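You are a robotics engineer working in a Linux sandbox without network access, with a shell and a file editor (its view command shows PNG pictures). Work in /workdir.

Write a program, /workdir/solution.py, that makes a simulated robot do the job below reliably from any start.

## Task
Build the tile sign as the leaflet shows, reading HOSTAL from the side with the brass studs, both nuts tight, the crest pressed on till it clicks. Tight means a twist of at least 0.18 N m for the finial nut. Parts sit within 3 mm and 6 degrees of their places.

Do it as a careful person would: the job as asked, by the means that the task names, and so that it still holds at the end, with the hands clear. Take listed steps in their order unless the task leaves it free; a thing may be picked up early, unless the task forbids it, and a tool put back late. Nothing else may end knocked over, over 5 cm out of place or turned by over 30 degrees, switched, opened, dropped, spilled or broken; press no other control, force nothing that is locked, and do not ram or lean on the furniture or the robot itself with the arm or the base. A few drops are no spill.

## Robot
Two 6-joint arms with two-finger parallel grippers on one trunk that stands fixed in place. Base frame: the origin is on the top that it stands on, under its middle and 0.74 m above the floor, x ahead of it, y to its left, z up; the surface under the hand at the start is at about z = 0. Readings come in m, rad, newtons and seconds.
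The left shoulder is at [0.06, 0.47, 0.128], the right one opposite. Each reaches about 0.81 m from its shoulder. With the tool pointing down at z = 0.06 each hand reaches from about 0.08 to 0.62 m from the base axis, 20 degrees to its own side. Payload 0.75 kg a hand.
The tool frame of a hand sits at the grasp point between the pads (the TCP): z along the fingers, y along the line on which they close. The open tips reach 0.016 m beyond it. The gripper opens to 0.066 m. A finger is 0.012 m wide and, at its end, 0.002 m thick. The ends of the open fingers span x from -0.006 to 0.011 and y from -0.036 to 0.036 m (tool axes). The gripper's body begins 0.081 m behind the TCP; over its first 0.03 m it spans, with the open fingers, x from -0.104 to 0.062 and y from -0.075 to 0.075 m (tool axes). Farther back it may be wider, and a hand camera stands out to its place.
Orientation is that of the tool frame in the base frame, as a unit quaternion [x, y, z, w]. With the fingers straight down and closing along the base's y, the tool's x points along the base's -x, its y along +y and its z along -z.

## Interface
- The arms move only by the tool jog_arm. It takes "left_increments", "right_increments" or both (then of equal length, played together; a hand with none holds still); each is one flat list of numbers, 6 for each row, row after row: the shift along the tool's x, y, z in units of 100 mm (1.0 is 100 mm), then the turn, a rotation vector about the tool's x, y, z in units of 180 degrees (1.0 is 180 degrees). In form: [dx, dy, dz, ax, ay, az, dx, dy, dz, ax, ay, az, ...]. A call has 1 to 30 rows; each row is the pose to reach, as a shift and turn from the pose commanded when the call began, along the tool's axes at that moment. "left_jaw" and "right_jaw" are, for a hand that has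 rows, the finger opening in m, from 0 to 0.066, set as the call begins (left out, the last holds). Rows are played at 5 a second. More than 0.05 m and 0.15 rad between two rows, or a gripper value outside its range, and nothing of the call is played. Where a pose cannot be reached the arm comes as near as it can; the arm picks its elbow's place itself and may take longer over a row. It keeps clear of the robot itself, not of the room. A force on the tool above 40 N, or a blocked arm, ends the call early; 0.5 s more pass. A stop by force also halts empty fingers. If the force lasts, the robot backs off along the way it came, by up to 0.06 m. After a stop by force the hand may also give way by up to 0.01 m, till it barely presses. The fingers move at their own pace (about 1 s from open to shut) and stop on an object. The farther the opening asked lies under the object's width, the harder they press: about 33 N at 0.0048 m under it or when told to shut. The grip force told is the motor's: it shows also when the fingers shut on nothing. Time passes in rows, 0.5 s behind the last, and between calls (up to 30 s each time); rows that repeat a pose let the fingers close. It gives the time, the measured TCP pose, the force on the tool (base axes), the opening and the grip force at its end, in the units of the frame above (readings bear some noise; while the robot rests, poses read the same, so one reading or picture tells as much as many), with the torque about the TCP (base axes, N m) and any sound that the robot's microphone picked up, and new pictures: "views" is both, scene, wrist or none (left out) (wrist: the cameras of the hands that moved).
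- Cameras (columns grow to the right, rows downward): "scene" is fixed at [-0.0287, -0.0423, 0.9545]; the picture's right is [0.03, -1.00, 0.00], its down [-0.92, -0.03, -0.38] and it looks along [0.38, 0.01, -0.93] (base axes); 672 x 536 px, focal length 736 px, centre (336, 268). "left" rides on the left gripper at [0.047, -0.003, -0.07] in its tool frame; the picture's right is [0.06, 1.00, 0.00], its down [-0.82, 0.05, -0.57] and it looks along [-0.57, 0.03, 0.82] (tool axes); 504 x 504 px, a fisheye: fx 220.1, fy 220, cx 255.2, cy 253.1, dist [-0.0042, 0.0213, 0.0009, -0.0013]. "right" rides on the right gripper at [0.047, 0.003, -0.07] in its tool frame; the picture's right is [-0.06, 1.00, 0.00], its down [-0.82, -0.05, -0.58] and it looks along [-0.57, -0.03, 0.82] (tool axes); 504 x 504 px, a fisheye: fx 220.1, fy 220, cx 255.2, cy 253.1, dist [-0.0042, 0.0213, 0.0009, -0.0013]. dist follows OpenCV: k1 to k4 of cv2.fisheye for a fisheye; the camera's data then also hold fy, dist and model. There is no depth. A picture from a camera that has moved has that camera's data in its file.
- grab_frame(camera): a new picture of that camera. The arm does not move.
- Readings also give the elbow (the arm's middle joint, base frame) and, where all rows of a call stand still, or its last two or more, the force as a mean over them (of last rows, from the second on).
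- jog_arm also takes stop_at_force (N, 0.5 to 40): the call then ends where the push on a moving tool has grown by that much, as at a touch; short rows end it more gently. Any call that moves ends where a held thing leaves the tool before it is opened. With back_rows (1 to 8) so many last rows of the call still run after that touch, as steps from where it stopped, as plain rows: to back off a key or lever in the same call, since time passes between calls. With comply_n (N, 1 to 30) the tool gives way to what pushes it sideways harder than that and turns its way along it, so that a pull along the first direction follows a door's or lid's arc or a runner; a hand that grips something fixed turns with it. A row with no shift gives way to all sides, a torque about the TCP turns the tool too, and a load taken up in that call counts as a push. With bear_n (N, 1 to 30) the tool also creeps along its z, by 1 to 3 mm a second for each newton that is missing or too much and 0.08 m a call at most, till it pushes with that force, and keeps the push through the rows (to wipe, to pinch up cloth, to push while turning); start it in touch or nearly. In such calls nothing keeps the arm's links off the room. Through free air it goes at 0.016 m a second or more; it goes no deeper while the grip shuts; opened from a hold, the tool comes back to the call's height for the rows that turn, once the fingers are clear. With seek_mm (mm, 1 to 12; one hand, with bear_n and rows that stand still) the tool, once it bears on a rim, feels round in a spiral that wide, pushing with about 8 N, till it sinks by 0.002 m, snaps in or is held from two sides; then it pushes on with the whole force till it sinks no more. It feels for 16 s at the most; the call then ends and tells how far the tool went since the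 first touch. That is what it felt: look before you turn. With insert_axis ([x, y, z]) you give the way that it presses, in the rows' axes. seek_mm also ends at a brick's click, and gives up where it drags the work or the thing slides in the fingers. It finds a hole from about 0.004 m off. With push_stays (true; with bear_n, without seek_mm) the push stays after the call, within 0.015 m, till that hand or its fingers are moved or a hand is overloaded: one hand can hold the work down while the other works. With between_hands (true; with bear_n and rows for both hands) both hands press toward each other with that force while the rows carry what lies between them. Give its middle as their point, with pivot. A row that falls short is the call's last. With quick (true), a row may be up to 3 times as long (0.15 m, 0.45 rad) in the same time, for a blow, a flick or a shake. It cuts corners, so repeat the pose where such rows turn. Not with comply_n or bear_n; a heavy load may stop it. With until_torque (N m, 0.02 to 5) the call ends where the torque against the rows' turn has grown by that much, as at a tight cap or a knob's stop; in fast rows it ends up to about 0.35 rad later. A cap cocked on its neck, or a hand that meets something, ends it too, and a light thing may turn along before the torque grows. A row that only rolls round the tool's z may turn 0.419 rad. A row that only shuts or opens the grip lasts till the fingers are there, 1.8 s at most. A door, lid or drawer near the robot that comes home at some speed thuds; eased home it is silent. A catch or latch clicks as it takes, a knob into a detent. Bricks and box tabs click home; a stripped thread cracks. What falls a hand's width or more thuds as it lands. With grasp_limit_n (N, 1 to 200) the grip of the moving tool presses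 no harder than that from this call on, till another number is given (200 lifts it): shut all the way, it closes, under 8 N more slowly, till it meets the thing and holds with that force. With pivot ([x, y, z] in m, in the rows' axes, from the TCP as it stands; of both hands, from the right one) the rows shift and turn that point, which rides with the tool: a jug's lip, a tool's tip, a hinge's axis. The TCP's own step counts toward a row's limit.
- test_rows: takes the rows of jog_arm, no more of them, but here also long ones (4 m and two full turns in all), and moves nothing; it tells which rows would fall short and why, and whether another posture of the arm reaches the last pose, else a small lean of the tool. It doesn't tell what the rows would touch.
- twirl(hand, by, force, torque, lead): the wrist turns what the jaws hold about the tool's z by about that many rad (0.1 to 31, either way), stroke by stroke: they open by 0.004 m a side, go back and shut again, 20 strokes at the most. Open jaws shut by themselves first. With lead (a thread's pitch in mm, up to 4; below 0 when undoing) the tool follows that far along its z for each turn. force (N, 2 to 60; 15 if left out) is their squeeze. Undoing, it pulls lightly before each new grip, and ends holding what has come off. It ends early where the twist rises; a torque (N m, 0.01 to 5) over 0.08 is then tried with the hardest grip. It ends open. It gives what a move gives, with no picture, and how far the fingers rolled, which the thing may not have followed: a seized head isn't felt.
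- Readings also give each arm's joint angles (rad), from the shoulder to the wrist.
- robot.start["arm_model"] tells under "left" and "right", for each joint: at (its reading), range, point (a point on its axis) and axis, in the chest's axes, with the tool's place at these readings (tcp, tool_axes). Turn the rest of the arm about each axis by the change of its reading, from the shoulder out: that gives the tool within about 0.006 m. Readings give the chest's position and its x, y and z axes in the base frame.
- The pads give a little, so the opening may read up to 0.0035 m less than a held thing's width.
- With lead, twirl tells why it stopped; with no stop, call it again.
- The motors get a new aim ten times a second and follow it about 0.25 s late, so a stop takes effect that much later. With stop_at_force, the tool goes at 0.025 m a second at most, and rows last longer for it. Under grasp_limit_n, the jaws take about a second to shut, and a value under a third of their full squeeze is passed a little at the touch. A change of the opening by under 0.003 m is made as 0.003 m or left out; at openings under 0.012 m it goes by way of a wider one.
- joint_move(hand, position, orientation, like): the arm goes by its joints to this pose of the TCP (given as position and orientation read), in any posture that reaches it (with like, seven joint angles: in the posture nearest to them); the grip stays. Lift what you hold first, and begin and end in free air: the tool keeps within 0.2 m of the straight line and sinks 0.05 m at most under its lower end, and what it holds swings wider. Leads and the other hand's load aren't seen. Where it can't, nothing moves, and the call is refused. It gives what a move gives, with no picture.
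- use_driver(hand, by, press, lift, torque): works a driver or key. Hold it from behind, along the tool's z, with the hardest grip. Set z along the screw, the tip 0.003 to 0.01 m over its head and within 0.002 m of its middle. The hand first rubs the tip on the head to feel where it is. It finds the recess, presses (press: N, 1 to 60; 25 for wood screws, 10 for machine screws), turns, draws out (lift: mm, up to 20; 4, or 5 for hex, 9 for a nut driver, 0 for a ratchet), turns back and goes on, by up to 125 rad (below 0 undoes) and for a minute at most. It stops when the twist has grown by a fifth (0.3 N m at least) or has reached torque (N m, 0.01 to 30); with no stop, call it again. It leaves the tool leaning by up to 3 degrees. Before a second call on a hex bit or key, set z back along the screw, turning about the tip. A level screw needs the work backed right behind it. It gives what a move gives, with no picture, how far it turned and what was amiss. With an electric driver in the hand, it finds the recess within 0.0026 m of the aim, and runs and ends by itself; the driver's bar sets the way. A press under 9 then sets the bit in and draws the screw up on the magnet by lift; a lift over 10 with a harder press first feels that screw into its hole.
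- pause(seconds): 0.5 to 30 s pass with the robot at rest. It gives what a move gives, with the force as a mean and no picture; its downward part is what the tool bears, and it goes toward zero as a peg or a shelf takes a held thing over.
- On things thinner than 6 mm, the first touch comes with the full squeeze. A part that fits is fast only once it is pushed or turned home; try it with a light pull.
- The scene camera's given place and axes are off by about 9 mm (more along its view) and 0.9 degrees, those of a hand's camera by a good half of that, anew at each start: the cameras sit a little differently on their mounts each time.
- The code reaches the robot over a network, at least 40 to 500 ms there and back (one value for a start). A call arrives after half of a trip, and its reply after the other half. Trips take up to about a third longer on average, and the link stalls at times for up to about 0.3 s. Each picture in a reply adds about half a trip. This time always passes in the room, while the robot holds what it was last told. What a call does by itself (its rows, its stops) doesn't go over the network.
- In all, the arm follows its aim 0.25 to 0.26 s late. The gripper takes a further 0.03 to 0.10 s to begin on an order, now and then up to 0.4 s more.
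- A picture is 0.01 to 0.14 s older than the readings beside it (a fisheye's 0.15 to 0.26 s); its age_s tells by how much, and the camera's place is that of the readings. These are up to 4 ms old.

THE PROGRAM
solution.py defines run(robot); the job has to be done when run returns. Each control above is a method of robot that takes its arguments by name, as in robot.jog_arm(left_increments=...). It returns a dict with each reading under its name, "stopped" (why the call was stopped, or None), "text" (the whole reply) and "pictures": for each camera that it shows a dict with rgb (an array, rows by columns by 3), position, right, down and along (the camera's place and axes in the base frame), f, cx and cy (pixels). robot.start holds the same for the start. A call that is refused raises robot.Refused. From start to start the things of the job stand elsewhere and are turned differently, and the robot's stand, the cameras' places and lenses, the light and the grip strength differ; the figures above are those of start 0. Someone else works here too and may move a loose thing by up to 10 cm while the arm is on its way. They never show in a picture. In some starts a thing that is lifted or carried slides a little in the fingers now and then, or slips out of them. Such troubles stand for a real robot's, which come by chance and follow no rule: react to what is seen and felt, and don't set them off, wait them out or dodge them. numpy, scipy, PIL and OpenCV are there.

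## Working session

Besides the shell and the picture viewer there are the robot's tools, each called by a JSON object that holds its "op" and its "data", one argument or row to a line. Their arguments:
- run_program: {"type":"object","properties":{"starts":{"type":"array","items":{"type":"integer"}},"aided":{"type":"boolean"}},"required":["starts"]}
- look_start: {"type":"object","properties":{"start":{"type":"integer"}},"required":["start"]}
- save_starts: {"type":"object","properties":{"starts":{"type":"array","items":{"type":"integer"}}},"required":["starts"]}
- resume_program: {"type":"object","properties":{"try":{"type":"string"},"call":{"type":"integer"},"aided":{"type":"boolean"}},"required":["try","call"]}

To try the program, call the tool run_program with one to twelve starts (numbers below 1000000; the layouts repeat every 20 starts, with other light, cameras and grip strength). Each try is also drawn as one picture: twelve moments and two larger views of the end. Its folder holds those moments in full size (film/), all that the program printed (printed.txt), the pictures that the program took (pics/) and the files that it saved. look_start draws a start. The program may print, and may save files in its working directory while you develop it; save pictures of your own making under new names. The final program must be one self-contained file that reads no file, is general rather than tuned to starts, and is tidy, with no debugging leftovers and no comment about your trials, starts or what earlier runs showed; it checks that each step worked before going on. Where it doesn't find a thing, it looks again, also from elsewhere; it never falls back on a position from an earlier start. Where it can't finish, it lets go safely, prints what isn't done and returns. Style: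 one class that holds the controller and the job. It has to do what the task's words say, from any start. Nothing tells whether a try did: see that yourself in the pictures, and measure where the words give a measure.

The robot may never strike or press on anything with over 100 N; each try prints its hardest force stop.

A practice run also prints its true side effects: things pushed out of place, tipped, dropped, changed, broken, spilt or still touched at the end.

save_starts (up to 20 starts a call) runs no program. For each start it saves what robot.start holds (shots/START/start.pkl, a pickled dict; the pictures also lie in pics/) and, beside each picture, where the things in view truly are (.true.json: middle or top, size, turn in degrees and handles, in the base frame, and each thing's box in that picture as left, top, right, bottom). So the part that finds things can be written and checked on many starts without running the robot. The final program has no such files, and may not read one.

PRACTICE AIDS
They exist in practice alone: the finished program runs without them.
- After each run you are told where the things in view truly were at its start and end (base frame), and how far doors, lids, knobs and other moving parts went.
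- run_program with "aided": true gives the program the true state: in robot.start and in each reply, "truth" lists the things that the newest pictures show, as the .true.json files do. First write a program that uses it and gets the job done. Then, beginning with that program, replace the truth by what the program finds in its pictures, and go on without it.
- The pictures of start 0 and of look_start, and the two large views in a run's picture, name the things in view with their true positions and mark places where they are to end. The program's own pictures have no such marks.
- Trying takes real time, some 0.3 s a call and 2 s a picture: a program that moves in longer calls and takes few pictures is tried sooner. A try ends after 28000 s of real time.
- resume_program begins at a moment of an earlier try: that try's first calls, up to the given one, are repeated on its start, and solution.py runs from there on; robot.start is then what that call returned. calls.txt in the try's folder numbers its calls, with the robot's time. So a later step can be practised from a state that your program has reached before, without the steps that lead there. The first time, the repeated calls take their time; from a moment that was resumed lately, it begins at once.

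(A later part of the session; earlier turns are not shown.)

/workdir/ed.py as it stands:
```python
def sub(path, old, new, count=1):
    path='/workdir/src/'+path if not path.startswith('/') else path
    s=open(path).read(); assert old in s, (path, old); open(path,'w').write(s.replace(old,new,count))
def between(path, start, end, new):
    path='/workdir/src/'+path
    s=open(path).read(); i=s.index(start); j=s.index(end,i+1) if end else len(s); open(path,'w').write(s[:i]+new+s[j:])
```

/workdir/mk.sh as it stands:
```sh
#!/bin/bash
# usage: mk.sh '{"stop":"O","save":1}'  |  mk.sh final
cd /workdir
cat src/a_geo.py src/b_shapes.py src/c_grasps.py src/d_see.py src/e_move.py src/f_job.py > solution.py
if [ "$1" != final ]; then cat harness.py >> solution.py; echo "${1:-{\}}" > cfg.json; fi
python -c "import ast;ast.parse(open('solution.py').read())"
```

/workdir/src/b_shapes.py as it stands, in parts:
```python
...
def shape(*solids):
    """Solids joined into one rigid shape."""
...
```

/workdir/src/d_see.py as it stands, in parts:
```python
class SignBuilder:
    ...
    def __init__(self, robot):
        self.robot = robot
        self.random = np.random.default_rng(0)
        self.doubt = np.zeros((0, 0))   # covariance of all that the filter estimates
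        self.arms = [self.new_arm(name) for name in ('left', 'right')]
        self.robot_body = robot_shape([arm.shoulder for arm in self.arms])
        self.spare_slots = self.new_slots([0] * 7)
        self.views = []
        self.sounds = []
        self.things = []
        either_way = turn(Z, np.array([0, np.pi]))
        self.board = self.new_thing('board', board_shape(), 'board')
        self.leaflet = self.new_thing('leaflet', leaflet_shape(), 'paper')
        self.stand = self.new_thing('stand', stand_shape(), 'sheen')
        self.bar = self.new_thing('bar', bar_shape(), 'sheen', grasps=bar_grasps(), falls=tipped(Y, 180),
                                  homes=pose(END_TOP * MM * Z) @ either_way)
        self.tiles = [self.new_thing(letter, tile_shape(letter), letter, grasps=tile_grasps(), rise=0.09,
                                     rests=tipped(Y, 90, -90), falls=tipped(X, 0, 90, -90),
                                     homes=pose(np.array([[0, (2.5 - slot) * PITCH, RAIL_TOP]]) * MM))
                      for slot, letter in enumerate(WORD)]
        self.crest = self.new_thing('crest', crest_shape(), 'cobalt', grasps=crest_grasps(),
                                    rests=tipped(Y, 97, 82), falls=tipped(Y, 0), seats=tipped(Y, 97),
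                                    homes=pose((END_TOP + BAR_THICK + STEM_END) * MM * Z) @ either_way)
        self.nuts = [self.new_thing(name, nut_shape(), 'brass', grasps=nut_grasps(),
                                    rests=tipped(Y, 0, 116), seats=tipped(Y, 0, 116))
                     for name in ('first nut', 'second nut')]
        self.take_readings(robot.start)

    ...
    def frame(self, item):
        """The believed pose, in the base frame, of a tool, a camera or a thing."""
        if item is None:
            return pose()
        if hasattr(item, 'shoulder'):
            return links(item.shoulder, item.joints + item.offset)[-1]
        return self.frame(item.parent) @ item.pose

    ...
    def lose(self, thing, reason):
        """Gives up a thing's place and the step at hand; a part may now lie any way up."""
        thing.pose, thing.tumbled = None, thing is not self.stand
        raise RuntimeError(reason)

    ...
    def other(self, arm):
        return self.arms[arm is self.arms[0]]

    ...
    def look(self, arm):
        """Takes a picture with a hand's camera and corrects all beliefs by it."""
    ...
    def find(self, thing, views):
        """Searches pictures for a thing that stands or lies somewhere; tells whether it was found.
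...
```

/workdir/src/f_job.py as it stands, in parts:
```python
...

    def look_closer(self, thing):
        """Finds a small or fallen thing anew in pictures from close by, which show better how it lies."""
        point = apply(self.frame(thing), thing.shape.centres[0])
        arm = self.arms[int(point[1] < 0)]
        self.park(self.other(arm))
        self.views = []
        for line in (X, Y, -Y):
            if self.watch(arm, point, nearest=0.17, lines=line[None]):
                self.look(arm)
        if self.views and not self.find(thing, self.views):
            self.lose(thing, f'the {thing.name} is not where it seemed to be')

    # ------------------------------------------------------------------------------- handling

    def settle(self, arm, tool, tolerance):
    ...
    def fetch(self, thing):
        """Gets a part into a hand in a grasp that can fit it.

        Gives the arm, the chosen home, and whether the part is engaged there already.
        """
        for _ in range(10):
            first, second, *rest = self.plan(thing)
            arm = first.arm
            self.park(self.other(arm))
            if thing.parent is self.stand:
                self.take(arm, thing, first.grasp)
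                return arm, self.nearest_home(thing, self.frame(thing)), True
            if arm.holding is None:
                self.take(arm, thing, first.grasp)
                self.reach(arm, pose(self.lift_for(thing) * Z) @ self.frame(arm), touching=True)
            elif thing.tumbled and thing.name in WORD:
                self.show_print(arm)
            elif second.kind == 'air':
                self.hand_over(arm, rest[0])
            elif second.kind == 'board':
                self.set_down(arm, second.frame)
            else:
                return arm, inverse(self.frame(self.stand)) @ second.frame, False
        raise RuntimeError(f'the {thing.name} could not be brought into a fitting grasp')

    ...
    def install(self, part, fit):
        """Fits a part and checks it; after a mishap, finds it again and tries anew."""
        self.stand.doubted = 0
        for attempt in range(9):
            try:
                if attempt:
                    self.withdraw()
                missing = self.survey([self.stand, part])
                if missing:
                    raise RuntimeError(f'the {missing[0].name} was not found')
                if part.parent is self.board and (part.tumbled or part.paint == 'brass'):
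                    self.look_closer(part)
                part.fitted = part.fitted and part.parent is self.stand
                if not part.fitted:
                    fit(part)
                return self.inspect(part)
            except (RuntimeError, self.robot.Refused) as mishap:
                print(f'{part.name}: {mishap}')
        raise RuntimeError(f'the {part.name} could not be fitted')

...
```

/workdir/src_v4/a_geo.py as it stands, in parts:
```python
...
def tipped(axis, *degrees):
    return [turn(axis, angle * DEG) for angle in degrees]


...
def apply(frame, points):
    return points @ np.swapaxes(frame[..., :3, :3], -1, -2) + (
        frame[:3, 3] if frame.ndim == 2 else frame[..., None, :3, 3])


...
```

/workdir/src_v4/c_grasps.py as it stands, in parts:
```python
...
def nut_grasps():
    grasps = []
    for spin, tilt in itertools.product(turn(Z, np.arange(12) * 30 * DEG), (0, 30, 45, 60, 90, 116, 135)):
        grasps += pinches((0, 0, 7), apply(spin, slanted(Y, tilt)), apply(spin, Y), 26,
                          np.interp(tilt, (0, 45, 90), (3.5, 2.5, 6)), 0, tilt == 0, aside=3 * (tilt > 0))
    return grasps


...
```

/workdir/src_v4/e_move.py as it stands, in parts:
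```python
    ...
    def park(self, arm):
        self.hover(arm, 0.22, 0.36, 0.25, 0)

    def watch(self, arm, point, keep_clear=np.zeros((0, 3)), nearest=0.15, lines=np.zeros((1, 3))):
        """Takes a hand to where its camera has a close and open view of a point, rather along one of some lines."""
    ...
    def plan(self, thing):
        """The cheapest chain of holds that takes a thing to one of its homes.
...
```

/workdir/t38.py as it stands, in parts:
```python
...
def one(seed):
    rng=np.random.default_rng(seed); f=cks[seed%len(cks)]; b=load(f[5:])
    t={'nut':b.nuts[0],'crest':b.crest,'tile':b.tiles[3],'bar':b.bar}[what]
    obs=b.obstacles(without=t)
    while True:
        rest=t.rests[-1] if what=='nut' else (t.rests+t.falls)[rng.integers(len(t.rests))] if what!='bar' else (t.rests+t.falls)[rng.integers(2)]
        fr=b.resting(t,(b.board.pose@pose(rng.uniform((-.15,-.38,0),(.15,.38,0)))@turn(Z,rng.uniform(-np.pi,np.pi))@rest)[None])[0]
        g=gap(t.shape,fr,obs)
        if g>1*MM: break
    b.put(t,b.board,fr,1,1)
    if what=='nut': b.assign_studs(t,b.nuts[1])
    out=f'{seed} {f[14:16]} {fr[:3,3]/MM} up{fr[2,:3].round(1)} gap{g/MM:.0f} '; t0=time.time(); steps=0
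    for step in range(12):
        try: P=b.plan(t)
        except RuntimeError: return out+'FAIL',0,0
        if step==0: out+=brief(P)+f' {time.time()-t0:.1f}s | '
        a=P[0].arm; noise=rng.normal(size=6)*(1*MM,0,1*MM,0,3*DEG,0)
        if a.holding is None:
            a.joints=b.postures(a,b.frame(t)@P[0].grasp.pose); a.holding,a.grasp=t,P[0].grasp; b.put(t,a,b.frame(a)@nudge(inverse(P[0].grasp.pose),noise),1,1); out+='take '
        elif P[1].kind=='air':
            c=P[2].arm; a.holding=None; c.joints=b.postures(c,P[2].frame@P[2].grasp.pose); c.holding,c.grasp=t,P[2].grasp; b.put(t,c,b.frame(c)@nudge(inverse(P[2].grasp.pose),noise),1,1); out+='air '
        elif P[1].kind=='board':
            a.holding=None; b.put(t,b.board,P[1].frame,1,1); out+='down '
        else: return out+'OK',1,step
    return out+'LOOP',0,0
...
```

```bash
cd /workdir; for s in 80 81 82 83 84 85 86 87; do echo "=== $s"; grep -v "travel\|reach\|creep\|jaws\|roll\|refit" runs/031_start$s/log.txt | awk '/DROP/{n=0} /find/{f=$0; nf++; next} {if(nf){print "   ...",nf,"finds, last:",f; nf=0} print}' | grep -A3 "finds, last" | grep -v "^--" | cut -c1-170 | sed 's/  */ /g' | tail -n +5 | head -24; done
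```

```text
=== 80
 ... 7 finds, last: find H [ 579.9 -190.4 64.6] [0.59, 0.1, -0.8] 0 2
 #70 look27 l stand:98/65 H:100/108
 #72 look28 l H:99/113
 #75 look29 l stand:97/119 H:98/97
 ... 1 finds, last: find H [347. 334.9 18.7] [-0.0, 0.33, 0.95] 308 318
 plan H l:start:4 l:goal:15
 #79 look30 l stand:94/304 H:98/81
 #81 look31 l stand:92/261 H:90/87
 ... 8 finds, last: find S [ 349.5 -286.6 60.8] [-0.02, -1.0, 0.0] 227 404
 #211 look60 r stand:96/515 S:100/89
 #214 look61 r stand:89/144 S:96/117
 #216 look62 r stand:84/171 S:92/102
 ... 10 finds, last: find S [ 347. -261.8 11.1] [-0.0, -0.0, 1.0] 272 304
 plan S r:start:14 r:goal:15
 #219 look63 r stand:88/295 S:83/84
 #221 look64 r stand:87/235 S:93/70
 ... 10 finds, last: find first nut [464.5 -18.4 26.2] [-0.82, -0.04, -0.57] 85 130
 plan first nut r:start:30 r:board:30 l:board:0 l:goal:0
 #449 look116 r stand:58/178 first:86/78
 #451 look117 r stand:60/118 first:86/99
 ... 20 finds, last: find first nut [466.8 -17.2 22.9] [-0.06, -0.8, -0.6] 84 106
 #487 look128 r stand:97/78 first:90/69
 #489 look129 r stand:70/248 first:91/78
 #491 look130 r stand:74/111 first:95/59
=== 81
 ... 1 finds, last: find O [ 419.3 -346.8 12.4] [0.12, -0.01, 0.99] 221 240
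 #110 look36 r stand:86/322 O:95/107
 #112 look37 r stand:90/242 O:90/73
 #115 look38 r stand:69/108 O:90/81
 ... 4 finds, last: find O [ 417.3 -344.2 23.2] [0.09, -0.01, 1.0] 154 286
 plan O r:start:5 r:air:79 l:air:86 l:goal:15
 #119 look39 r stand:93/108 O:88/68
 #121 look40 r stand:97/76 O:65/72
 ... 14 finds, last: find T [ 37.1 -332.5 28.4] [-0.95, 0.23, 0.22] 14 56
 #252 look73 l stand:93/535 T:94/175
 #254 look74 l stand:95/339 T:97/171
 #256 look75 l stand:84/412 T:75/125
 ... 12 finds, last: find T [305.9 22.6 37.8] [0.0, -1.0, -0.0] 394 432
 plan T l:start:30 l:air:66 r:air:71 r:goal:15
 #260 look76 l stand:88/366 T:54/118 L:41/17
 #262 look77 l stand:87/351 T:60/78
 ... 1 finds, last: self.find(thing, self.views)
 ~~~~~~~~~^^^^^^^^^^^^^^^^^^^
 ... 1 finds, last: File "solution.py", line 1017, in find
 for frames in self.proposals(thing, clues):
 ~~~~~~~~~~~~~~^^^^^^^^^^^^^^
 File "solution.py", line 995, in proposals
=== 82
 ... 1 finds, last: find A [402. 282.4 12.7] [0.01, 0.0, 1.0] 265 280
 #227 look63 l stand:86/320 A:99/98
 #229 look64 l stand:82/111 A:97/125
 #232 look65 l stand:74/294 A:96/109
 ... 1 finds, last: find A [401.7 282.1 13.2] [0.0, -0.0, 1.0] 299 327
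 plan A l:start:30 l:goal:30
 #236 look66 l stand:94/177 A:95/88
 #238 look67 l stand:96/159 A:96/105
 ... 8 finds, last: find L [ 310.4 -135.5 46.4] [-0.0, -1.0, -0.0] 506 527
 #320 look87 r stand:91/665 L:100/144
 #323 look88 r stand:83/362 L:88/121
 #326 look89 r stand:92/506 L:90/191
 ... 9 finds, last: find L [ 309.8 -134.3 46.3] [-0.0, -1.0, 0.0] 401 443
 plan L r:start:0 r:air:48 l:air:79 l:goal:30
 #330 look90 r stand:69/329 L:100/84
 #332 look91 r stand:62/330 L:100/94
 ... 1 finds, last: self.find(thing, self.views)
 ~~~~~~~~~^^^^^^^^^^^^^^^^^^^
 ... 1 finds, last: File "solution.py", line 1017, in find
 for frames in self.proposals(thing, clues):
 ~~~~~~~~~~~~~~^^^^^^^^^^^^^^
 File "solution.py", line 995, in proposals
=== 83
 ... 5 finds, last: find H [364.7 136.1 65.1] [0.22, -0.94, -0.26] 169 431
 #69 look27 l stand:90/309 H:99/88 crest:57/21
 #71 look28 l stand:93/497 H:95/138
 #74 look29 l stand:87/221 H:94/109
 ... 8 finds, last: find H [365.2 166.5 10.5] [0.0, -0.0, 1.0] 300 343
 plan H l:start:0 l:goal:0
 #78 look30 l stand:90/296 H:93/60
 #80 look31 l stand:86/268 H:80/59 secon:57/65
 ... 1 finds, last: find T [320.7 194.7 11.4] [0.01, 0.01, 1.0] 259 308
 #249 look69 l stand:83/179 T:92/90
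 #251 look70 l stand:91/243 T:93/118
 #253 look71 l stand:90/261 T:80/66 crest:51/67
 ... 1 finds, last: find T [320.7 194.6 11.9] [0.01, 0.0, 1.0] 219 260
 plan T l:start:30 l:goal:30
 #257 look72 l stand:92/158 T:96/52 L:39/23
 #259 look73 l stand:89/169 T:100/74 L:30/23
 ... 10 finds, last: find first nut [ 491.4 -154.5 28.7] [-0.89, 0.01, -0.45] 87 154
 plan first nut r:start:1 r:goal:0
 #458 look119 r stand:54/368 first:89/74
 #460 look120 r stand:53/236 first:94/82
 ... 20 finds, last: find first nut [ 427.2 -229.5 29.1] [0.56, -0.71, -0.42] 94 97
 #495 look131 r stand:75/131 first:96/72
 #497 look132 r stand:92/185 first:98/57
 #499 look133 r stand:74/193 first:92/48
=== 84
 ... 4 finds, last: find O [ 413.7 -300.6 11.3] [0.0, -0.0, 1.0] 274 309
 #114 look36 r stand:91/435 O:92/99
 #117 look37 r stand:94/432 O:100/119
 #119 look38 r stand:76/247 O:85/176
 ... 5 finds, last: find O [ 412.7 -300.1 86.2] [0.0, 0.01, -1.0] 317 400
 plan O r:start:0 r:goal:0
 #123 look39 r stand:92/258 O:78/69
 #125 look40 r stand:90/215 O:78/69 L:59/22
 ... 1 finds, last: find L [ 309.4 -384.5 11.2] [0.0, -0.01, 1.0] 183 211
 #324 look91 r stand:96/563 L:91/117
 #327 look92 r stand:88/242 L:100/102
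 #330 look93 r stand:93/153 L:94/122
 ... 1 finds, last: find L [ 308.2 -382.5 10.9] [-0.01, 0.0, 1.0] 304 343
 plan L r:start:0 r:goal:0
 #334 look94 r stand:92/167 L:92/62
 #336 look95 r stand:93/193 L:76/67
 ... 2 finds, last: find bar [ 368.9 -133.1 109.4] [0.02, 0.02, 1.0] 633 847
 #410 look115 r stand:96/431 bar:84/258
 #413 look116 r stand:83/246 bar:18/154
 #416 look117 r stand:93/479 bar:77/307
 ... 2 finds, last: find bar [ 364.2 -128.3 112.1] [0.01, 0.05, 1.0] 629 744
 plan bar r:start:3 r:goal:0
 #419 look118 r stand:99/218 bar:100/78 bar@[-1. 1.1 99.5][ 2.6 -0.4 0.6]
 #421 look119 r stand:99/195 bar:84/90 bar@[-0.9 1.7 98.6][ 2.9 -0.4 0.6]
=== 85
 ... 1 finds, last: find S [ 308.1 -261.1 11. ] [0.01, 0.01, 1.0] 253 271
 #154 look45 r stand:86/246 S:87/109 T:55/20
 #157 look46 r stand:93/181 S:99/101
 #160 look47 r S:84/121
 ... 1 finds, last: find S [ 306.4 -259. 11. ] [-0.0, 0.0, 1.0] 285 330
 plan S r:start:30 r:goal:30
 #164 look48 r stand:91/151 S:79/63
 #166 look49 r stand:92/156 S:97/63 A:31/16
 ... 7 finds, last: find A [364.1 259.1 45.9] [0.02, -0.99, -0.13] 338 342
 #275 look78 l stand:93/457 A:98/120
 #277 look79 l stand:76/160 A:85/80
 #279 look80 l stand:76/359 A:93/136
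 ... 7 finds, last: find A [363.8 259.8 45.3] [0.01, -0.99, -0.13] 284 310
 plan A l:start:7 l:air:56 r:air:36 r:goal:0
 #283 look81 l stand:81/322 A:100/90
 #285 look82 l stand:82/255 A:98/97
 ... 10 finds, last: find first nut [481.3 300.4 27.7] [-0.88, 0.02, -0.47] 73 161
 plan first nut l:start:1 l:goal:0
 #428 look115 l stand:45/173 first:83/81
 #430 look116 l stand:54/92 first:80/88
 ... 10 finds, last: find second nut [ 406.5 -185.4 27.2] [-0.84, 0.01, -0.54] 89 162
 plan second nut r:start:0 r:goal:0
 #532 look135 r stand:87/274 secon:92/78
 #534 look136 r stand:87/235 secon:92/84
=== 86
 ... 2 finds, last: find H [375.7 248.4 36.6] [0.66, -0.59, 0.47] 35 312
 #68 look27 l stand:98/131
 #69 look28 r stand:99/157
 #71 look29 l stand:86/421
 ... 3 finds, last: find H [ 348.9 -576.3 36.3] [0.9, -0.34, -0.26] 12 108
 #88 look37 l stand:95/122
 #89 look38 r stand:98/218
 #91 look39 l stand:92/535 A:35/68
 ... 1 finds, last: find H [ 123. -475.9 2.4] [0.99, 0.03, -0.11] 0 0
 #109 look47 l stand:99/99 A:59/73
 #110 look48 r stand:97/210
 #112 look49 l stand:92/359
 ... 15 finds, last: find H [411. 285.3 30.9] [0.89, -0.37, 0.27] 31 170
 #174 look77 l stand:92/179 H:87/131
 #176 look78 l stand:80/110 H:75/111
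 #178 look79 l stand:93/358 H:67/112 crest:57/47
 ... 5 finds, last: find H [607.1 56. 1.1] [-0.0, -0.0, 1.0] 0 0
 #226 look100 l stand:98/125
 #227 look101 r stand:97/214 O:39/18
 #229 look102 l stand:91/382
 ... 12 finds, last: find H [ 80. 559.2 20.4] [0.96, -0.02, 0.28] 10 47
 #246 look110 l stand:97/120
 #247 look111 r stand:95/213
 #249 look112 l stand:98/626
=== 87
 ... 13 finds, last: find T [ 365.2 -591. 27. ] [-0.05, -0.95, 0.32] 14 230
 #189 look54 l stand:95/575 T:99/104
 #191 look55 l stand:98/322 T:81/144
 #194 look56 l stand:85/280 T:95/119
 ... 7 finds, last: find T [525.4 445. 76.9] [0.02, -0.73, -0.69] 2 83
!! T: no chain of grasps takes the T to its place
 #203 look57 l stand:97/426 T:100/108
 #205 look58 l stand:100/295 T:98/91
 ... 6 finds, last: find T [301.8 484. 44.5] [-0.46, -0.89, -0.03] 11 18
!! T: no chain of grasps takes the T to its place
 #216 look60 l stand:96/503 T:100/115
 #218 look61 l stand:100/211 T:93/120
 ... 10 finds, last: find T [408.7 390.3 66.3] [-0.32, 0.94, 0.07] 14 68
!! T: no chain of grasps takes the T to its place
 #230 look63 l stand:97/451 T:99/145
 #232 look64 l stand:96/342 T:84/149
 ... 4 finds, last: find T [305.3 110.2 14.7] [-1.0, 0.01, -0.01] 350 382
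!! T: no chain of grasps takes the T to its place
 #242 look66 l stand:98/218 T:100/125
 #245 look67 l stand:100/210 T:95/108
 ... 6 finds, last: find T [273.9 437.8 84.6] [-0.27, 0.84, -0.48] 3 89
!! T: no chain of grasps takes the T to its place
 #256 look69 l stand:96/547 T:98/117
 #258 look70 l stand:97/220 T:89/134
```

```bash
cd /workdir; cat > /tmp/e.py <<'EOF'
from ed import *
between('f_job.py', "    def look_closer(", "    # ------------------------------------------------------------------------------- handling", '''    def look_closer(self, thing):
        """Checks from close by how a small or fallen thing lies, and finds it anew there if in doubt."""
        point = apply(self.frame(thing), thing.shape.centres[0])
        arm = self.arms[int(point[1] < 0)]
        self.park(self.other(arm))
        self.views, supports = [], []
        for line in (X, Y, -Y):
            if self.watch(arm, point, nearest=0.17, lines=line[None]):
                self.look(arm)
                supports.append(thing.support)
        if supports and (thing.paint == 'brass' or np.median(supports) < 0.75) and not self.find(thing, self.views):
            self.lose(thing, f'the {thing.name} is not where it seemed to be')

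''')
sub('f_job.py', """                if part.parent is self.board and (part.tumbled or part.paint == 'brass'):
                    self.look_closer(part)
""", "")
sub('f_job.py', """        for _ in range(10):
            first, second, *rest = self.plan(thing)
""", """        for _ in range(12):
            if thing.parent is self.board and (thing.tumbled or thing.paint == 'brass'):
                self.look_closer(thing)
            first, second, *rest = self.plan(thing)
""")
sub('d_see.py', "seats=tipped(Y, 0, 116))", "seats=tipped(Y, 0, 35, 116))")
sub('c_grasps.py', "(0, 30, 45, 60, 90, 116, 135)", "(0, 30, 45, 60, 75, 90, 116, 135)")
EOF
PYTHONPATH=. python /tmp/e.py
sed -i "s/        elif P\[1\].kind=='board':/        elif P[1].kind=='board' and what=='nut' and P[1].frame[2,2]>0.7:\n            a.holding=None; b.put(t,b.board,b.resting(t,pose(P[1].frame[:3,3])[None])[0],1,1); out+='tip '\n        elif P[1].kind=='board':/; s/Pool(4)/Pool(2)/" t38.py; time python t38.py nut 16 v
```

```text
0 50 [430.965 398.208  29.543] up[-0.9 -0.  -0.4] gap24 l:start:26 l:board:55 l:board:35 l:goal:0 1.8s | take tip take OK
1 56 [309.673 -44.982  29.546] up[-0.9 -0.  -0.4] gap2 r:start:19 r:board:19 r:board:26 r:board:55 r:board:35 r:goal:0 2.6s | take down take tip take OK
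2 57 [ 288.98  -152.446   29.817] up[-0.9 -0.  -0.4] gap24 r:start:26 r:board:55 r:board:35 r:goal:0 1.7s | take tip take OK
3 59 [ 218.764 -212.633   28.803] up[-0.9 -0.  -0.4] gap30 r:start:0 r:board:0 r:board:26 r:board:55 r:board:35 r:goal:0 1.9s | take down take tip take OK
4 62 [469.716  33.652  31.194] up[-0.9 -0.  -0.4] gap50 r:start:26 r:board:26 l:board:26 l:board:55 l:board:35 l:goal:0 2.8s | take down take down take tip take OK
5 65 [435.001 306.167  29.894] up[-0.9  0.  -0.4] gap14 l:start:41 l:board:40 l:board:35 l:goal:0 1.8s | take tip take OK
6 67 [507.551  71.566  29.14 ] up[-0.9 -0.  -0.4] gap20 l:start:19 l:board:19 r:board:41 r:board:40 r:board:35 r:goal:0 4.0s | take down take tip take OK
7 78 [370.307 224.702  29.954] up[-0.9 -0.  -0.4] gap2 l:start:0 l:board:0 l:board:26 l:board:55 l:board:35 l:goal:0 2.3s | take down take tip take OK
8 50 [285.22  455.212  29.307] up[-0.9 -0.  -0.4] gap32 l:start:26 l:board:55 l:board:35 l:goal:0 1.8s | take tip take OK
9 56 [ 478.788 -146.117   29.841] up[-0.9 -0.  -0.4] gap50 r:start:19 r:board:19 r:board:26 r:board:55 r:board:35 r:goal:0 2.5s | take down take tip take OK
10 57 [ 500.726 -210.089   29.533] up[-0.9 -0.  -0.4] gap36 r:start:26 r:board:55 r:board:35 r:goal:0 1.7s | take tip take OK
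11 59 [230.341 -13.079  28.526] up[-0.9  0.  -0.4] gap22 r:start:0 r:board:0 r:board:26 r:board:55 r:board:35 r:goal:0 2.8s | take down take tip take OK
12 62 [274.661 372.163  32.145] up[-0.9 -0.  -0.4] gap31 l:start:26 l:board:55 l:board:35 l:goal:0 1.7s | take down take down take tip take OK
13 65 [455.575 340.723  29.906] up[-0.9  0.  -0.4] gap33 l:start:41 l:board:40 l:board:35 l:goal:0 2.1s | take tip take OK
14 67 [ 460.927 -135.08    29.335] up[-0.9  0.  -0.4] gap30 r:start:19 r:board:19 r:board:56 r:board:25 r:board:35 r:goal:0 4.5s | take down take tip take OK
15 78 [ 383.037 -346.117   29.849] up[-0.9 -0.  -0.4] gap5 FAIL
15 of 16 steps [1 0 0 6 0 7 0 2]
real	1m31.738s
user	2m51.606s
sys	0m3.854s
```

```bash
cd /workdir; ./mk.sh final; awk 'length>120{print FILENAME": "FNR": "length}' src/*.py; python -m pyflakes solution.py 2>&1 | head
```

```text
src/e_move.py: 269: 122
python3.13: No module named pyflakes
```

{"op": "run_program", "data": {
  "starts": [102,105,107,108,109,110,112,117]
}}

```text
start 102: the program ran to its end; ended at 1324 s after 655 calls; force stops 0; side effects: ts bar is still touched; picture: runs/032_start102/film.png
truly, at the start (base frame, m): sign stand middle [0.342, 0.027, 0.067], turned -93.0 degrees; blue letter tile middle [0.357, 0.366, 0.05], turned -93.0 degrees; yellow letter tile middle [0.381, -0.23, 0.05], turned -93.0 degrees; green letter tile middle [0.327, -0.313, 0.05], turned -93.0 degrees; orange letter tile middle [0.303, 0.284, 0.05], turned -93.0 degrees; red letter tile middle [0.403, 0.279, 0.05], turned -93.0 degrees; purple letter tile middle [0.281, -0.226, 0.05], turned -93.0 degrees; top bar middle [0.232, 0.032, 0.032], turned -93.0 degrees; finial nut middle [0.283, 0.209,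 0.027], turned 3.0 degrees; finial nut middle [0.317, -0.256, 0.027], turned -60.0 degrees; flower crest middle [0.448, -0.162, 0.022], turned 63.0 degrees; beige work board middle [0.337, 0.027, 0.013], turned -93.0 degrees; tile sign leaflet middle [0.644, 0.066, 0.133], turned -89.0 degrees
truly, at the end (base frame, m): sign stand middle [0.342, 0.027, 0.067], turned -93.0 degrees; blue letter tile middle [0.348, 0.167, 0.066], turned -92.0 degrees; yellow letter tile middle [0.346, 0.111, 0.066], turned -92.0 degrees; green letter tile middle [0.343, 0.056, 0.066], turned -92.0 degrees; orange letter tile middle [0.341, -0.002, 0.066], turned -93.0 degrees; red letter tile middle [0.338, -0.057, 0.066], turned -93.0 degrees; purple letter tile middle [0.336, -0.112, 0.066], turned -93.0 degrees; top bar middle [0.168, -0.431, 0.12], turned -177.0 degrees; finial nut middle [0.283, 0.209, 0.027], turned 3.0 degrees; finial nut middle [0.317, -0.256, 0.027], turned -60.0 degrees; flower crest middle [0.448, -0.162, 0.022], turned 63.0 degrees; beige work board middle [0.337, 0.027, 0.013], turned -93.0 degrees
O: the stand is not where it was seen
S: the stand is not where it was seen
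S: the stand is not where it was seen
T: the stand is not where it was seen
T: a pose is out of the left arm's reach
bar: the fingers missed the bar
bar: the bar could not be handed over
bar: the bar could not be handed over
bar: the bar could not be handed over
bar: the bar could not be handed over
bar: it found no way there; nothing moved
bar: it found no way there; nothing moved
bar: it found no way there; nothing moved
bar: it found no way there; nothing moved
Stopped, as the bar could not be fitted. Not fitted: bar, first nut, second nut, crest.

start 105: the program ran to its end; ended at 32 s after 32 calls; force stops 0; side effects: none; picture: runs/032_start105/film.png
truly, at the start (base frame, m): sign stand middle [0.329, 0.081, 0.067], turned -93.0 degrees; blue letter tile middle [0.349, 0.421, 0.05], turned -93.0 degrees; yellow letter tile middle [0.363, -0.176, 0.05], turned -93.0 degrees; green letter tile middle [0.308, -0.258, 0.05], turned -93.0 degrees; orange letter tile middle [0.294, 0.339, 0.05], turned -93.0 degrees; red letter tile middle [0.394, 0.333, 0.05], turned -93.0 degrees; purple letter tile middle [0.263, -0.17, 0.05], turned -93.0 degrees; top bar middle [0.219, 0.088, 0.032], turned -93.0 degrees; finial nut middle [0.473, 0.295, 0.027], turned -91.0 degrees; finial nut middle [0.413, -0.18, 0.027], turned -142.0 degrees; flower crest middle [0.406, 0.109, 0.022], turned -102.0 degrees; beige work board middle [0.324, 0.082, 0.013], turned -93.0 degrees; tile sign leaflet middle [0.636, 0.116, 0.133], turned -88.0 degrees
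truly, at the end (base frame, m): sign stand middle [0.329, 0.081, 0.067], turned -93.0 degrees; blue letter tile middle [0.349, 0.421, 0.05], turned -93.0 degrees; yellow letter tile middle [0.363, -0.176, 0.05], turned -93.0 degrees; green letter tile middle [0.308, -0.258, 0.05], turned -93.0 degrees; orange letter tile middle [0.294, 0.339, 0.05], turned -93.0 degrees; red letter tile middle [0.394, 0.333, 0.05], turned -93.0 degrees; purple letter tile middle [0.263, -0.17, 0.05], turned -93.0 degrees; top bar middle [0.219, 0.088, 0.032], turned -93.0 degrees; finial nut middle [0.473, 0.295, 0.027], turned -91.0 degrees; finial nut middle [0.413, -0.18, 0.027], turned -142.0 degrees; flower crest middle [0.406, 0.109, 0.022], turned -102.0 degrees; beige work board middle [0.324, 0.082, 0.013], turned -93.0 degrees
Stopped, as the board was not found. Not fitted: H, O, S, T, A, L, bar, first nut, second nut, crest.

start 107: the program ran to its end; ended at 1254 s after 775 calls; force stops 0; side effects: none; picture: runs/032_start107/film.png
truly, at the start (base frame, m): sign stand middle [0.363, -0.035, 0.067], turned -91.0 degrees; blue letter tile middle [0.367, 0.305, 0.05], turned -91.0 degrees; yellow letter tile middle [0.41, -0.291, 0.05], turned -91.0 degrees; green letter tile middle [0.359, -0.375, 0.05], turned -91.0 degrees; orange letter tile middle [0.316, 0.22, 0.05], turned -91.0 degrees; red letter tile middle [0.416, 0.219, 0.05], turned -91.0 degrees; purple letter tile middle [0.31, -0.29, 0.05], turned -91.0 degrees; top bar middle [0.253, -0.034, 0.032], turned -91.0 degrees; finial nut middle [0.227, 0.237, 0.027], turned -49.0 degrees; finial nut middle [0.478, 0.052, 0.027], turned 67.0 degrees; flower crest middle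 [0.507, -0.29, 0.021], turned 101.0 degrees; beige work board middle [0.358, -0.035, 0.013], turned -91.0 degrees; tile sign leaflet middle [0.64, 0.0, 0.133], turned -90.0 degrees
truly, at the end (base frame, m): sign stand middle [0.363, -0.035, 0.067], turned -91.0 degrees; blue letter tile middle [0.365, 0.106, 0.066], turned -90.0 degrees; yellow letter tile middle [0.364, 0.048, 0.066], turned -91.0 degrees; green letter tile middle [0.364, -0.006, 0.066], turned -90.0 degrees; orange letter tile middle [0.364, -0.063, 0.066], turned -91.0 degrees; red letter tile middle [0.362, -0.119, 0.066], turned -91.0 degrees; purple letter tile middle [0.362, -0.174, 0.066], turned -89.0 degrees; top bar middle [0.363, -0.034, 0.114], turned 90.0 degrees; finial nut middle [0.365, 0.142, 0.125], turned -80.0 degrees; finial nut middle [0.361, -0.212, 0.125], turned 115.0 degrees; flower crest middle [0.363, -0.034, 0.145], turned 91.0 degrees; beige work board middle [0.358, -0.035, 0.013], turned -91.0 degrees
first nut: there is no room to take the first nut this way
The sign is built.

start 108: the program ran to its end; ended at 1183 s after 656 calls; force stops 0; side effects: none; picture: runs/032_start108/film.png
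truly, at the start (base frame, m): sign stand middle [0.371, -0.1, 0.067], turned -90.0 degrees; blue letter tile middle [0.368, 0.24, 0.05], turned -90.0 degrees; yellow letter tile middle [0.423, -0.354, 0.05], turned -90.0 degrees; green letter tile middle [0.374, -0.44, 0.05], turned -90.0 degrees; orange letter tile middle [0.319, 0.155, 0.05], turned -90.0 degrees; red letter tile middle [0.419, 0.156, 0.05], turned -90.0 degrees; purple letter tile middle [0.323, -0.355, 0.05], turned -90.0 degrees; top bar middle [0.261, -0.101, 0.032], turned -90.0 degrees; finial nut middle [0.247, 0.225, 0.027], turned 9.0 degrees; finial nut middle [0.268, -0.406, 0.027], turned -119.0 degrees; flower crest middle [0.495, -0.186, 0.022], turned 100.0 degrees; beige work board middle [0.366, -0.1, 0.013], turned -90.0 degrees; tile sign leaflet middle [0.645, 0.033, 0.133], turned -89.0 degrees
truly, at the end (base frame, m): sign stand middle [0.371, -0.1, 0.067], turned -90.0 degrees; blue letter tile middle [0.37, 0.04, 0.066], turned -89.0 degrees; yellow letter tile middle [0.371, -0.016, 0.066], turned -90.0 degrees; green letter tile middle [0.37, -0.072, 0.066], turned -90.0 degrees; orange letter tile middle [0.371, -0.128, 0.066], turned -90.0 degrees; red letter tile middle [0.372, -0.183, 0.066], turned -90.0 degrees; purple letter tile middle [0.371, -0.239, 0.066], turned -90.0 degrees; top bar middle [0.371, -0.1, 0.114], turned -90.0 degrees; finial nut middle [0.369, 0.077, 0.125], turned -4.0 degrees; finial nut middle [0.372, -0.277, 0.125], turned -121.0 degrees; flower crest middle [0.371, -0.1, 0.145], turned 90.0 degrees; beige work board middle [0.366, -0.1, 0.013], turned -90.0 degrees
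second nut: the right arm fell short of its aim
second nut: the second nut slipped out of the fingers
The sign is built.

start 109: the program ran to its end; ended at 36 s after 32 calls; force stops 0; side effects: none; picture: runs/032_start109/film.png
truly, at the start (base frame, m): sign stand middle [0.346, 0.034, 0.067], turned -89.0 degrees; blue letter tile middle [0.338, 0.374, 0.05], turned -89.0 degrees; yellow letter tile middle [0.402, -0.22, 0.05], turned -89.0 degrees; green letter tile middle [0.354, -0.306, 0.05], turned -89.0 degrees; orange letter tile middle [0.29, 0.288, 0.05], turned -89.0 degrees; red letter tile middle [0.39, 0.29, 0.05], turned -89.0 degrees; purple letter tile middle [0.302, -0.222, 0.05], turned -89.0 degrees; top bar middle [0.236, 0.032, 0.032], turned -89.0 degrees; finial nut middle [0.422, 0.066, 0.027], turned 76.0 degrees; finial nut middle [0.251, -0.33, 0.027], turned 71.0 degrees; flower crest middle [0.446, -0.315, 0.022], turned -172.0 degrees; beige work board middle [0.341, 0.034, 0.013], turned -89.0 degrees; tile sign leaflet middle [0.638, 0.016, 0.133], turned -91.0 degrees
truly, at the end (base frame, m): sign stand middle [0.346, 0.034, 0.067], turned -89.0 degrees; blue letter tile middle [0.338, 0.374, 0.05], turned -89.0 degrees; yellow letter tile middle [0.402, -0.22, 0.05], turned -89.0 degrees; green letter tile middle [0.354, -0.306, 0.05], turned -89.0 degrees; orange letter tile middle [0.29, 0.288, 0.05], turned -89.0 degrees; red letter tile middle [0.39, 0.29, 0.05], turned -89.0 degrees; purple letter tile middle [0.302, -0.222, 0.05], turned -89.0 degrees; top bar middle [0.236, 0.032, 0.032], turned -89.0 degrees; finial nut middle [0.422, 0.066, 0.027], turned 76.0 degrees; finial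 nut middle [0.251, -0.33, 0.027], turned 71.0 degrees; flower crest middle [0.446, -0.315, 0.022], turned -172.0 degrees; beige work board middle [0.341, 0.034, 0.013], turned -89.0 degrees
Stopped, as the board was not found. Not fitted: H, O, S, T, A, L, bar, first nut, second nut, crest.

start 110: the program ran to its end; ended at 1069 s after 622 calls; force stops 0; side effects: none; picture: runs/032_start110/film.png
truly, at the start (base frame, m): sign stand middle [0.345, 0.081, 0.067], turned -91.0 degrees; blue letter tile middle [0.35, 0.421, 0.05], turned -91.0 degrees; yellow letter tile middle [0.392, -0.174, 0.05], turned -91.0 degrees; green letter tile middle [0.341, -0.259, 0.05], turned -91.0 degrees; orange letter tile middle [0.299, 0.337, 0.05], turned -91.0 degrees; red letter tile middle [0.399, 0.336, 0.05], turned -91.0 degrees; purple letter tile middle [0.292, -0.173, 0.05], turned -91.0 degrees; top bar middle [0.235, 0.083, 0.032], turned -91.0 degrees; finial nut middle [0.422, 0.087, 0.027], turned 177.0 degrees; finial nut middle [0.203, -0.18, 0.027], turned 113.0 degrees; flower crest middle [0.434, -0.126, 0.022], turned -117.0 degrees; beige work board middle [0.34, 0.081, 0.013], turned -91.0 degrees; tile sign leaflet middle [0.635, 0.018, 0.133], turned -91.0 degrees
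truly, at the end (base frame, m): sign stand middle [0.345, 0.081, 0.067], turned -91.0 degrees; blue letter tile middle [0.347, 0.221, 0.066], turned -90.0 degrees; yellow letter tile middle [0.346, 0.165, 0.066], turned -91.0 degrees; green letter tile middle [0.346, 0.109, 0.066], turned -91.0 degrees; orange letter tile middle [0.345, 0.053, 0.066], turned -90.0 degrees; red letter tile middle [0.344, -0.002, 0.066], turned -90.0 degrees; purple letter tile middle [0.343, -0.058, 0.066], turned -91.0 degrees; top bar middle [0.345, 0.081, 0.114], turned -91.0 degrees; finial nut middle [0.348, 0.258, 0.125], turned -62.0 degrees; finial nut middle [0.343, -0.096, 0.125], turned 84.0 degrees; flower crest middle [0.345, 0.081, 0.145], turned 90.0 degrees; beige work board middle [0.34, 0.081, 0.013], turned -91.0 degrees
The sign is built.

start 112: the program ran to its end; ended at 1089 s after 605 calls; force stops 0; side effects: none; picture: runs/032_start112/film.png
truly, at the start (base frame, m): sign stand middle [0.359, 0.025, 0.067], turned -89.0 degrees; blue letter tile middle [0.354, 0.365, 0.05], turned -89.0 degrees; yellow letter tile middle [0.413, -0.229, 0.05], turned -89.0 degrees; green letter tile middle [0.364, -0.315, 0.05], turned -89.0 degrees; orange letter tile middle [0.305, 0.279, 0.05], turned -89.0 degrees; red letter tile middle [0.405, 0.281, 0.05], turned -89.0 degrees; purple letter tile middle [0.313, -0.23, 0.05], turned -89.0 degrees; top bar middle [0.249, 0.024, 0.032], turned -89.0 degrees; finial nut middle [0.199, 0.113, 0.027], turned -74.0 degrees; finial nut middle [0.276, -0.226, 0.027], turned 32.0 degrees; flower crest middle [0.453, -0.303, 0.022], turned -47.0 degrees; beige work board middle [0.354, 0.025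, 0.013], turned -89.0 degrees; tile sign leaflet middle [0.641, 0.009, 0.133], turned -90.0 degrees
truly, at the end (base frame, m): sign stand middle [0.359, 0.025, 0.067], turned -89.0 degrees; blue letter tile middle [0.357, 0.165, 0.066], turned -89.0 degrees; yellow letter tile middle [0.358, 0.109, 0.066], turned -90.0 degrees; green letter tile middle [0.359, 0.054, 0.066], turned -90.0 degrees; orange letter tile middle [0.359, -0.003, 0.066], turned -88.0 degrees; red letter tile middle [0.359, -0.059, 0.066], turned -89.0 degrees; purple letter tile middle [0.361, -0.115, 0.066], turned -89.0 degrees; top bar middle [0.359, 0.025, 0.114], turned -89.0 degrees; finial nut middle [0.356, 0.202, 0.125], turned -75.0 degrees; finial nut middle [0.361, -0.152, 0.125], turned 13.0 degrees; flower crest middle [0.359, 0.025, 0.145], turned 91.0 degrees; beige work board middle [0.354, 0.025, 0.013], turned -89.0 degrees
The sign is built.

start 117: the program ran to its end; ended at 1250 s after 661 calls; force stops 0; side effects: none; picture: runs/032_start117/film.png
truly, at the start (base frame, m): sign stand middle [0.353, 0.002, 0.067], turned -87.0 degrees; blue letter tile middle [0.338, 0.341, 0.05], turned -87.0 degrees; yellow letter tile middle [0.414, -0.251, 0.05], turned -87.0 degrees; green letter tile middle [0.368, -0.338, 0.05], turned -87.0 degrees; orange letter tile middle [0.292, 0.254, 0.05], turned -87.0 degrees; red letter tile middle [0.392, 0.259, 0.05], turned -87.0 degrees; purple letter tile middle [0.314, -0.255, 0.05], turned -87.0 degrees; top bar middle [0.243, -0.003, 0.032], turned -87.0 degrees; finial nut middle [0.194, 0.089, 0.027], turned 95.0 degrees; finial nut middle [0.474, -0.038, 0.027], turned 171.0 degrees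; flower crest middle [0.476, 0.037, 0.022], turned -137.0 degrees; beige work board middle [0.348, 0.002, 0.013], turned -87.0 degrees; tile sign leaflet middle [0.64, 0.0, 0.133], turned -90.0 degrees
truly, at the end (base frame, m): sign stand middle [0.353, 0.002, 0.067], turned -87.0 degrees; blue letter tile middle [0.347, 0.142, 0.066], turned -87.0 degrees; yellow letter tile middle [0.349, 0.087, 0.066], turned -88.0 degrees; green letter tile middle [0.352, 0.03, 0.066], turned -88.0 degrees; orange letter tile middle [0.354, -0.026, 0.066], turned -88.0 degrees; red letter tile middle [0.356, -0.082, 0.066], turned -88.0 degrees; purple letter tile middle [0.359, -0.137, 0.066], turned -87.0 degrees; top bar middle [0.352, 0.002, 0.114], turned -88.0 degrees; finial nut middle [0.345, 0.179, 0.125], turned 119.0 degrees; finial nut middle [0.361, -0.175, 0.125], turned 31.0 degrees; flower crest middle [0.352, 0.002, 0.145], turned 92.0 degrees
first nut: the first nut slipped out of the fingers
second nut: the fingers slid off the second nut
The sign is built.
```

```bash
cd /workdir; ls runs/032_start105/pics | head -30; python - <<'EOF'
import cv2,glob,numpy as np
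ims=[]
for r in ('105','109','102'):
    fs=sorted(glob.glob(f'runs/032_start{r}/pics/*.png'),key=lambda f:int(f.split('/')[-1].split('_')[0]))
    ims.append(np.hstack([cv2.resize(cv2.imread(f),(440,440)) for f in [fs[3],fs[4]]]+[cv2.resize(cv2.imread([f for f in fs if 'scene' in f][0]),(552,440))]))
cv2.imwrite('v/a.jpg',np.vstack(ims),[1,88])
EOF
```

```text
000_left.json
000_left.png
000_right.json
000_right.png
000_scene.json
000_scene.png
003_left.json
003_left.png
007_right.json
007_right.png
008_left.json
008_left.png
009_right.json
009_right.png
011_left.json
011_left.png
013_right.json
013_right.png
014_left.json
014_left.png
016_right.json
016_right.png
018_left.json
018_left.png
020_right.json
020_right.png
021_left.json
021_left.png
022_right.json
022_right.png
```

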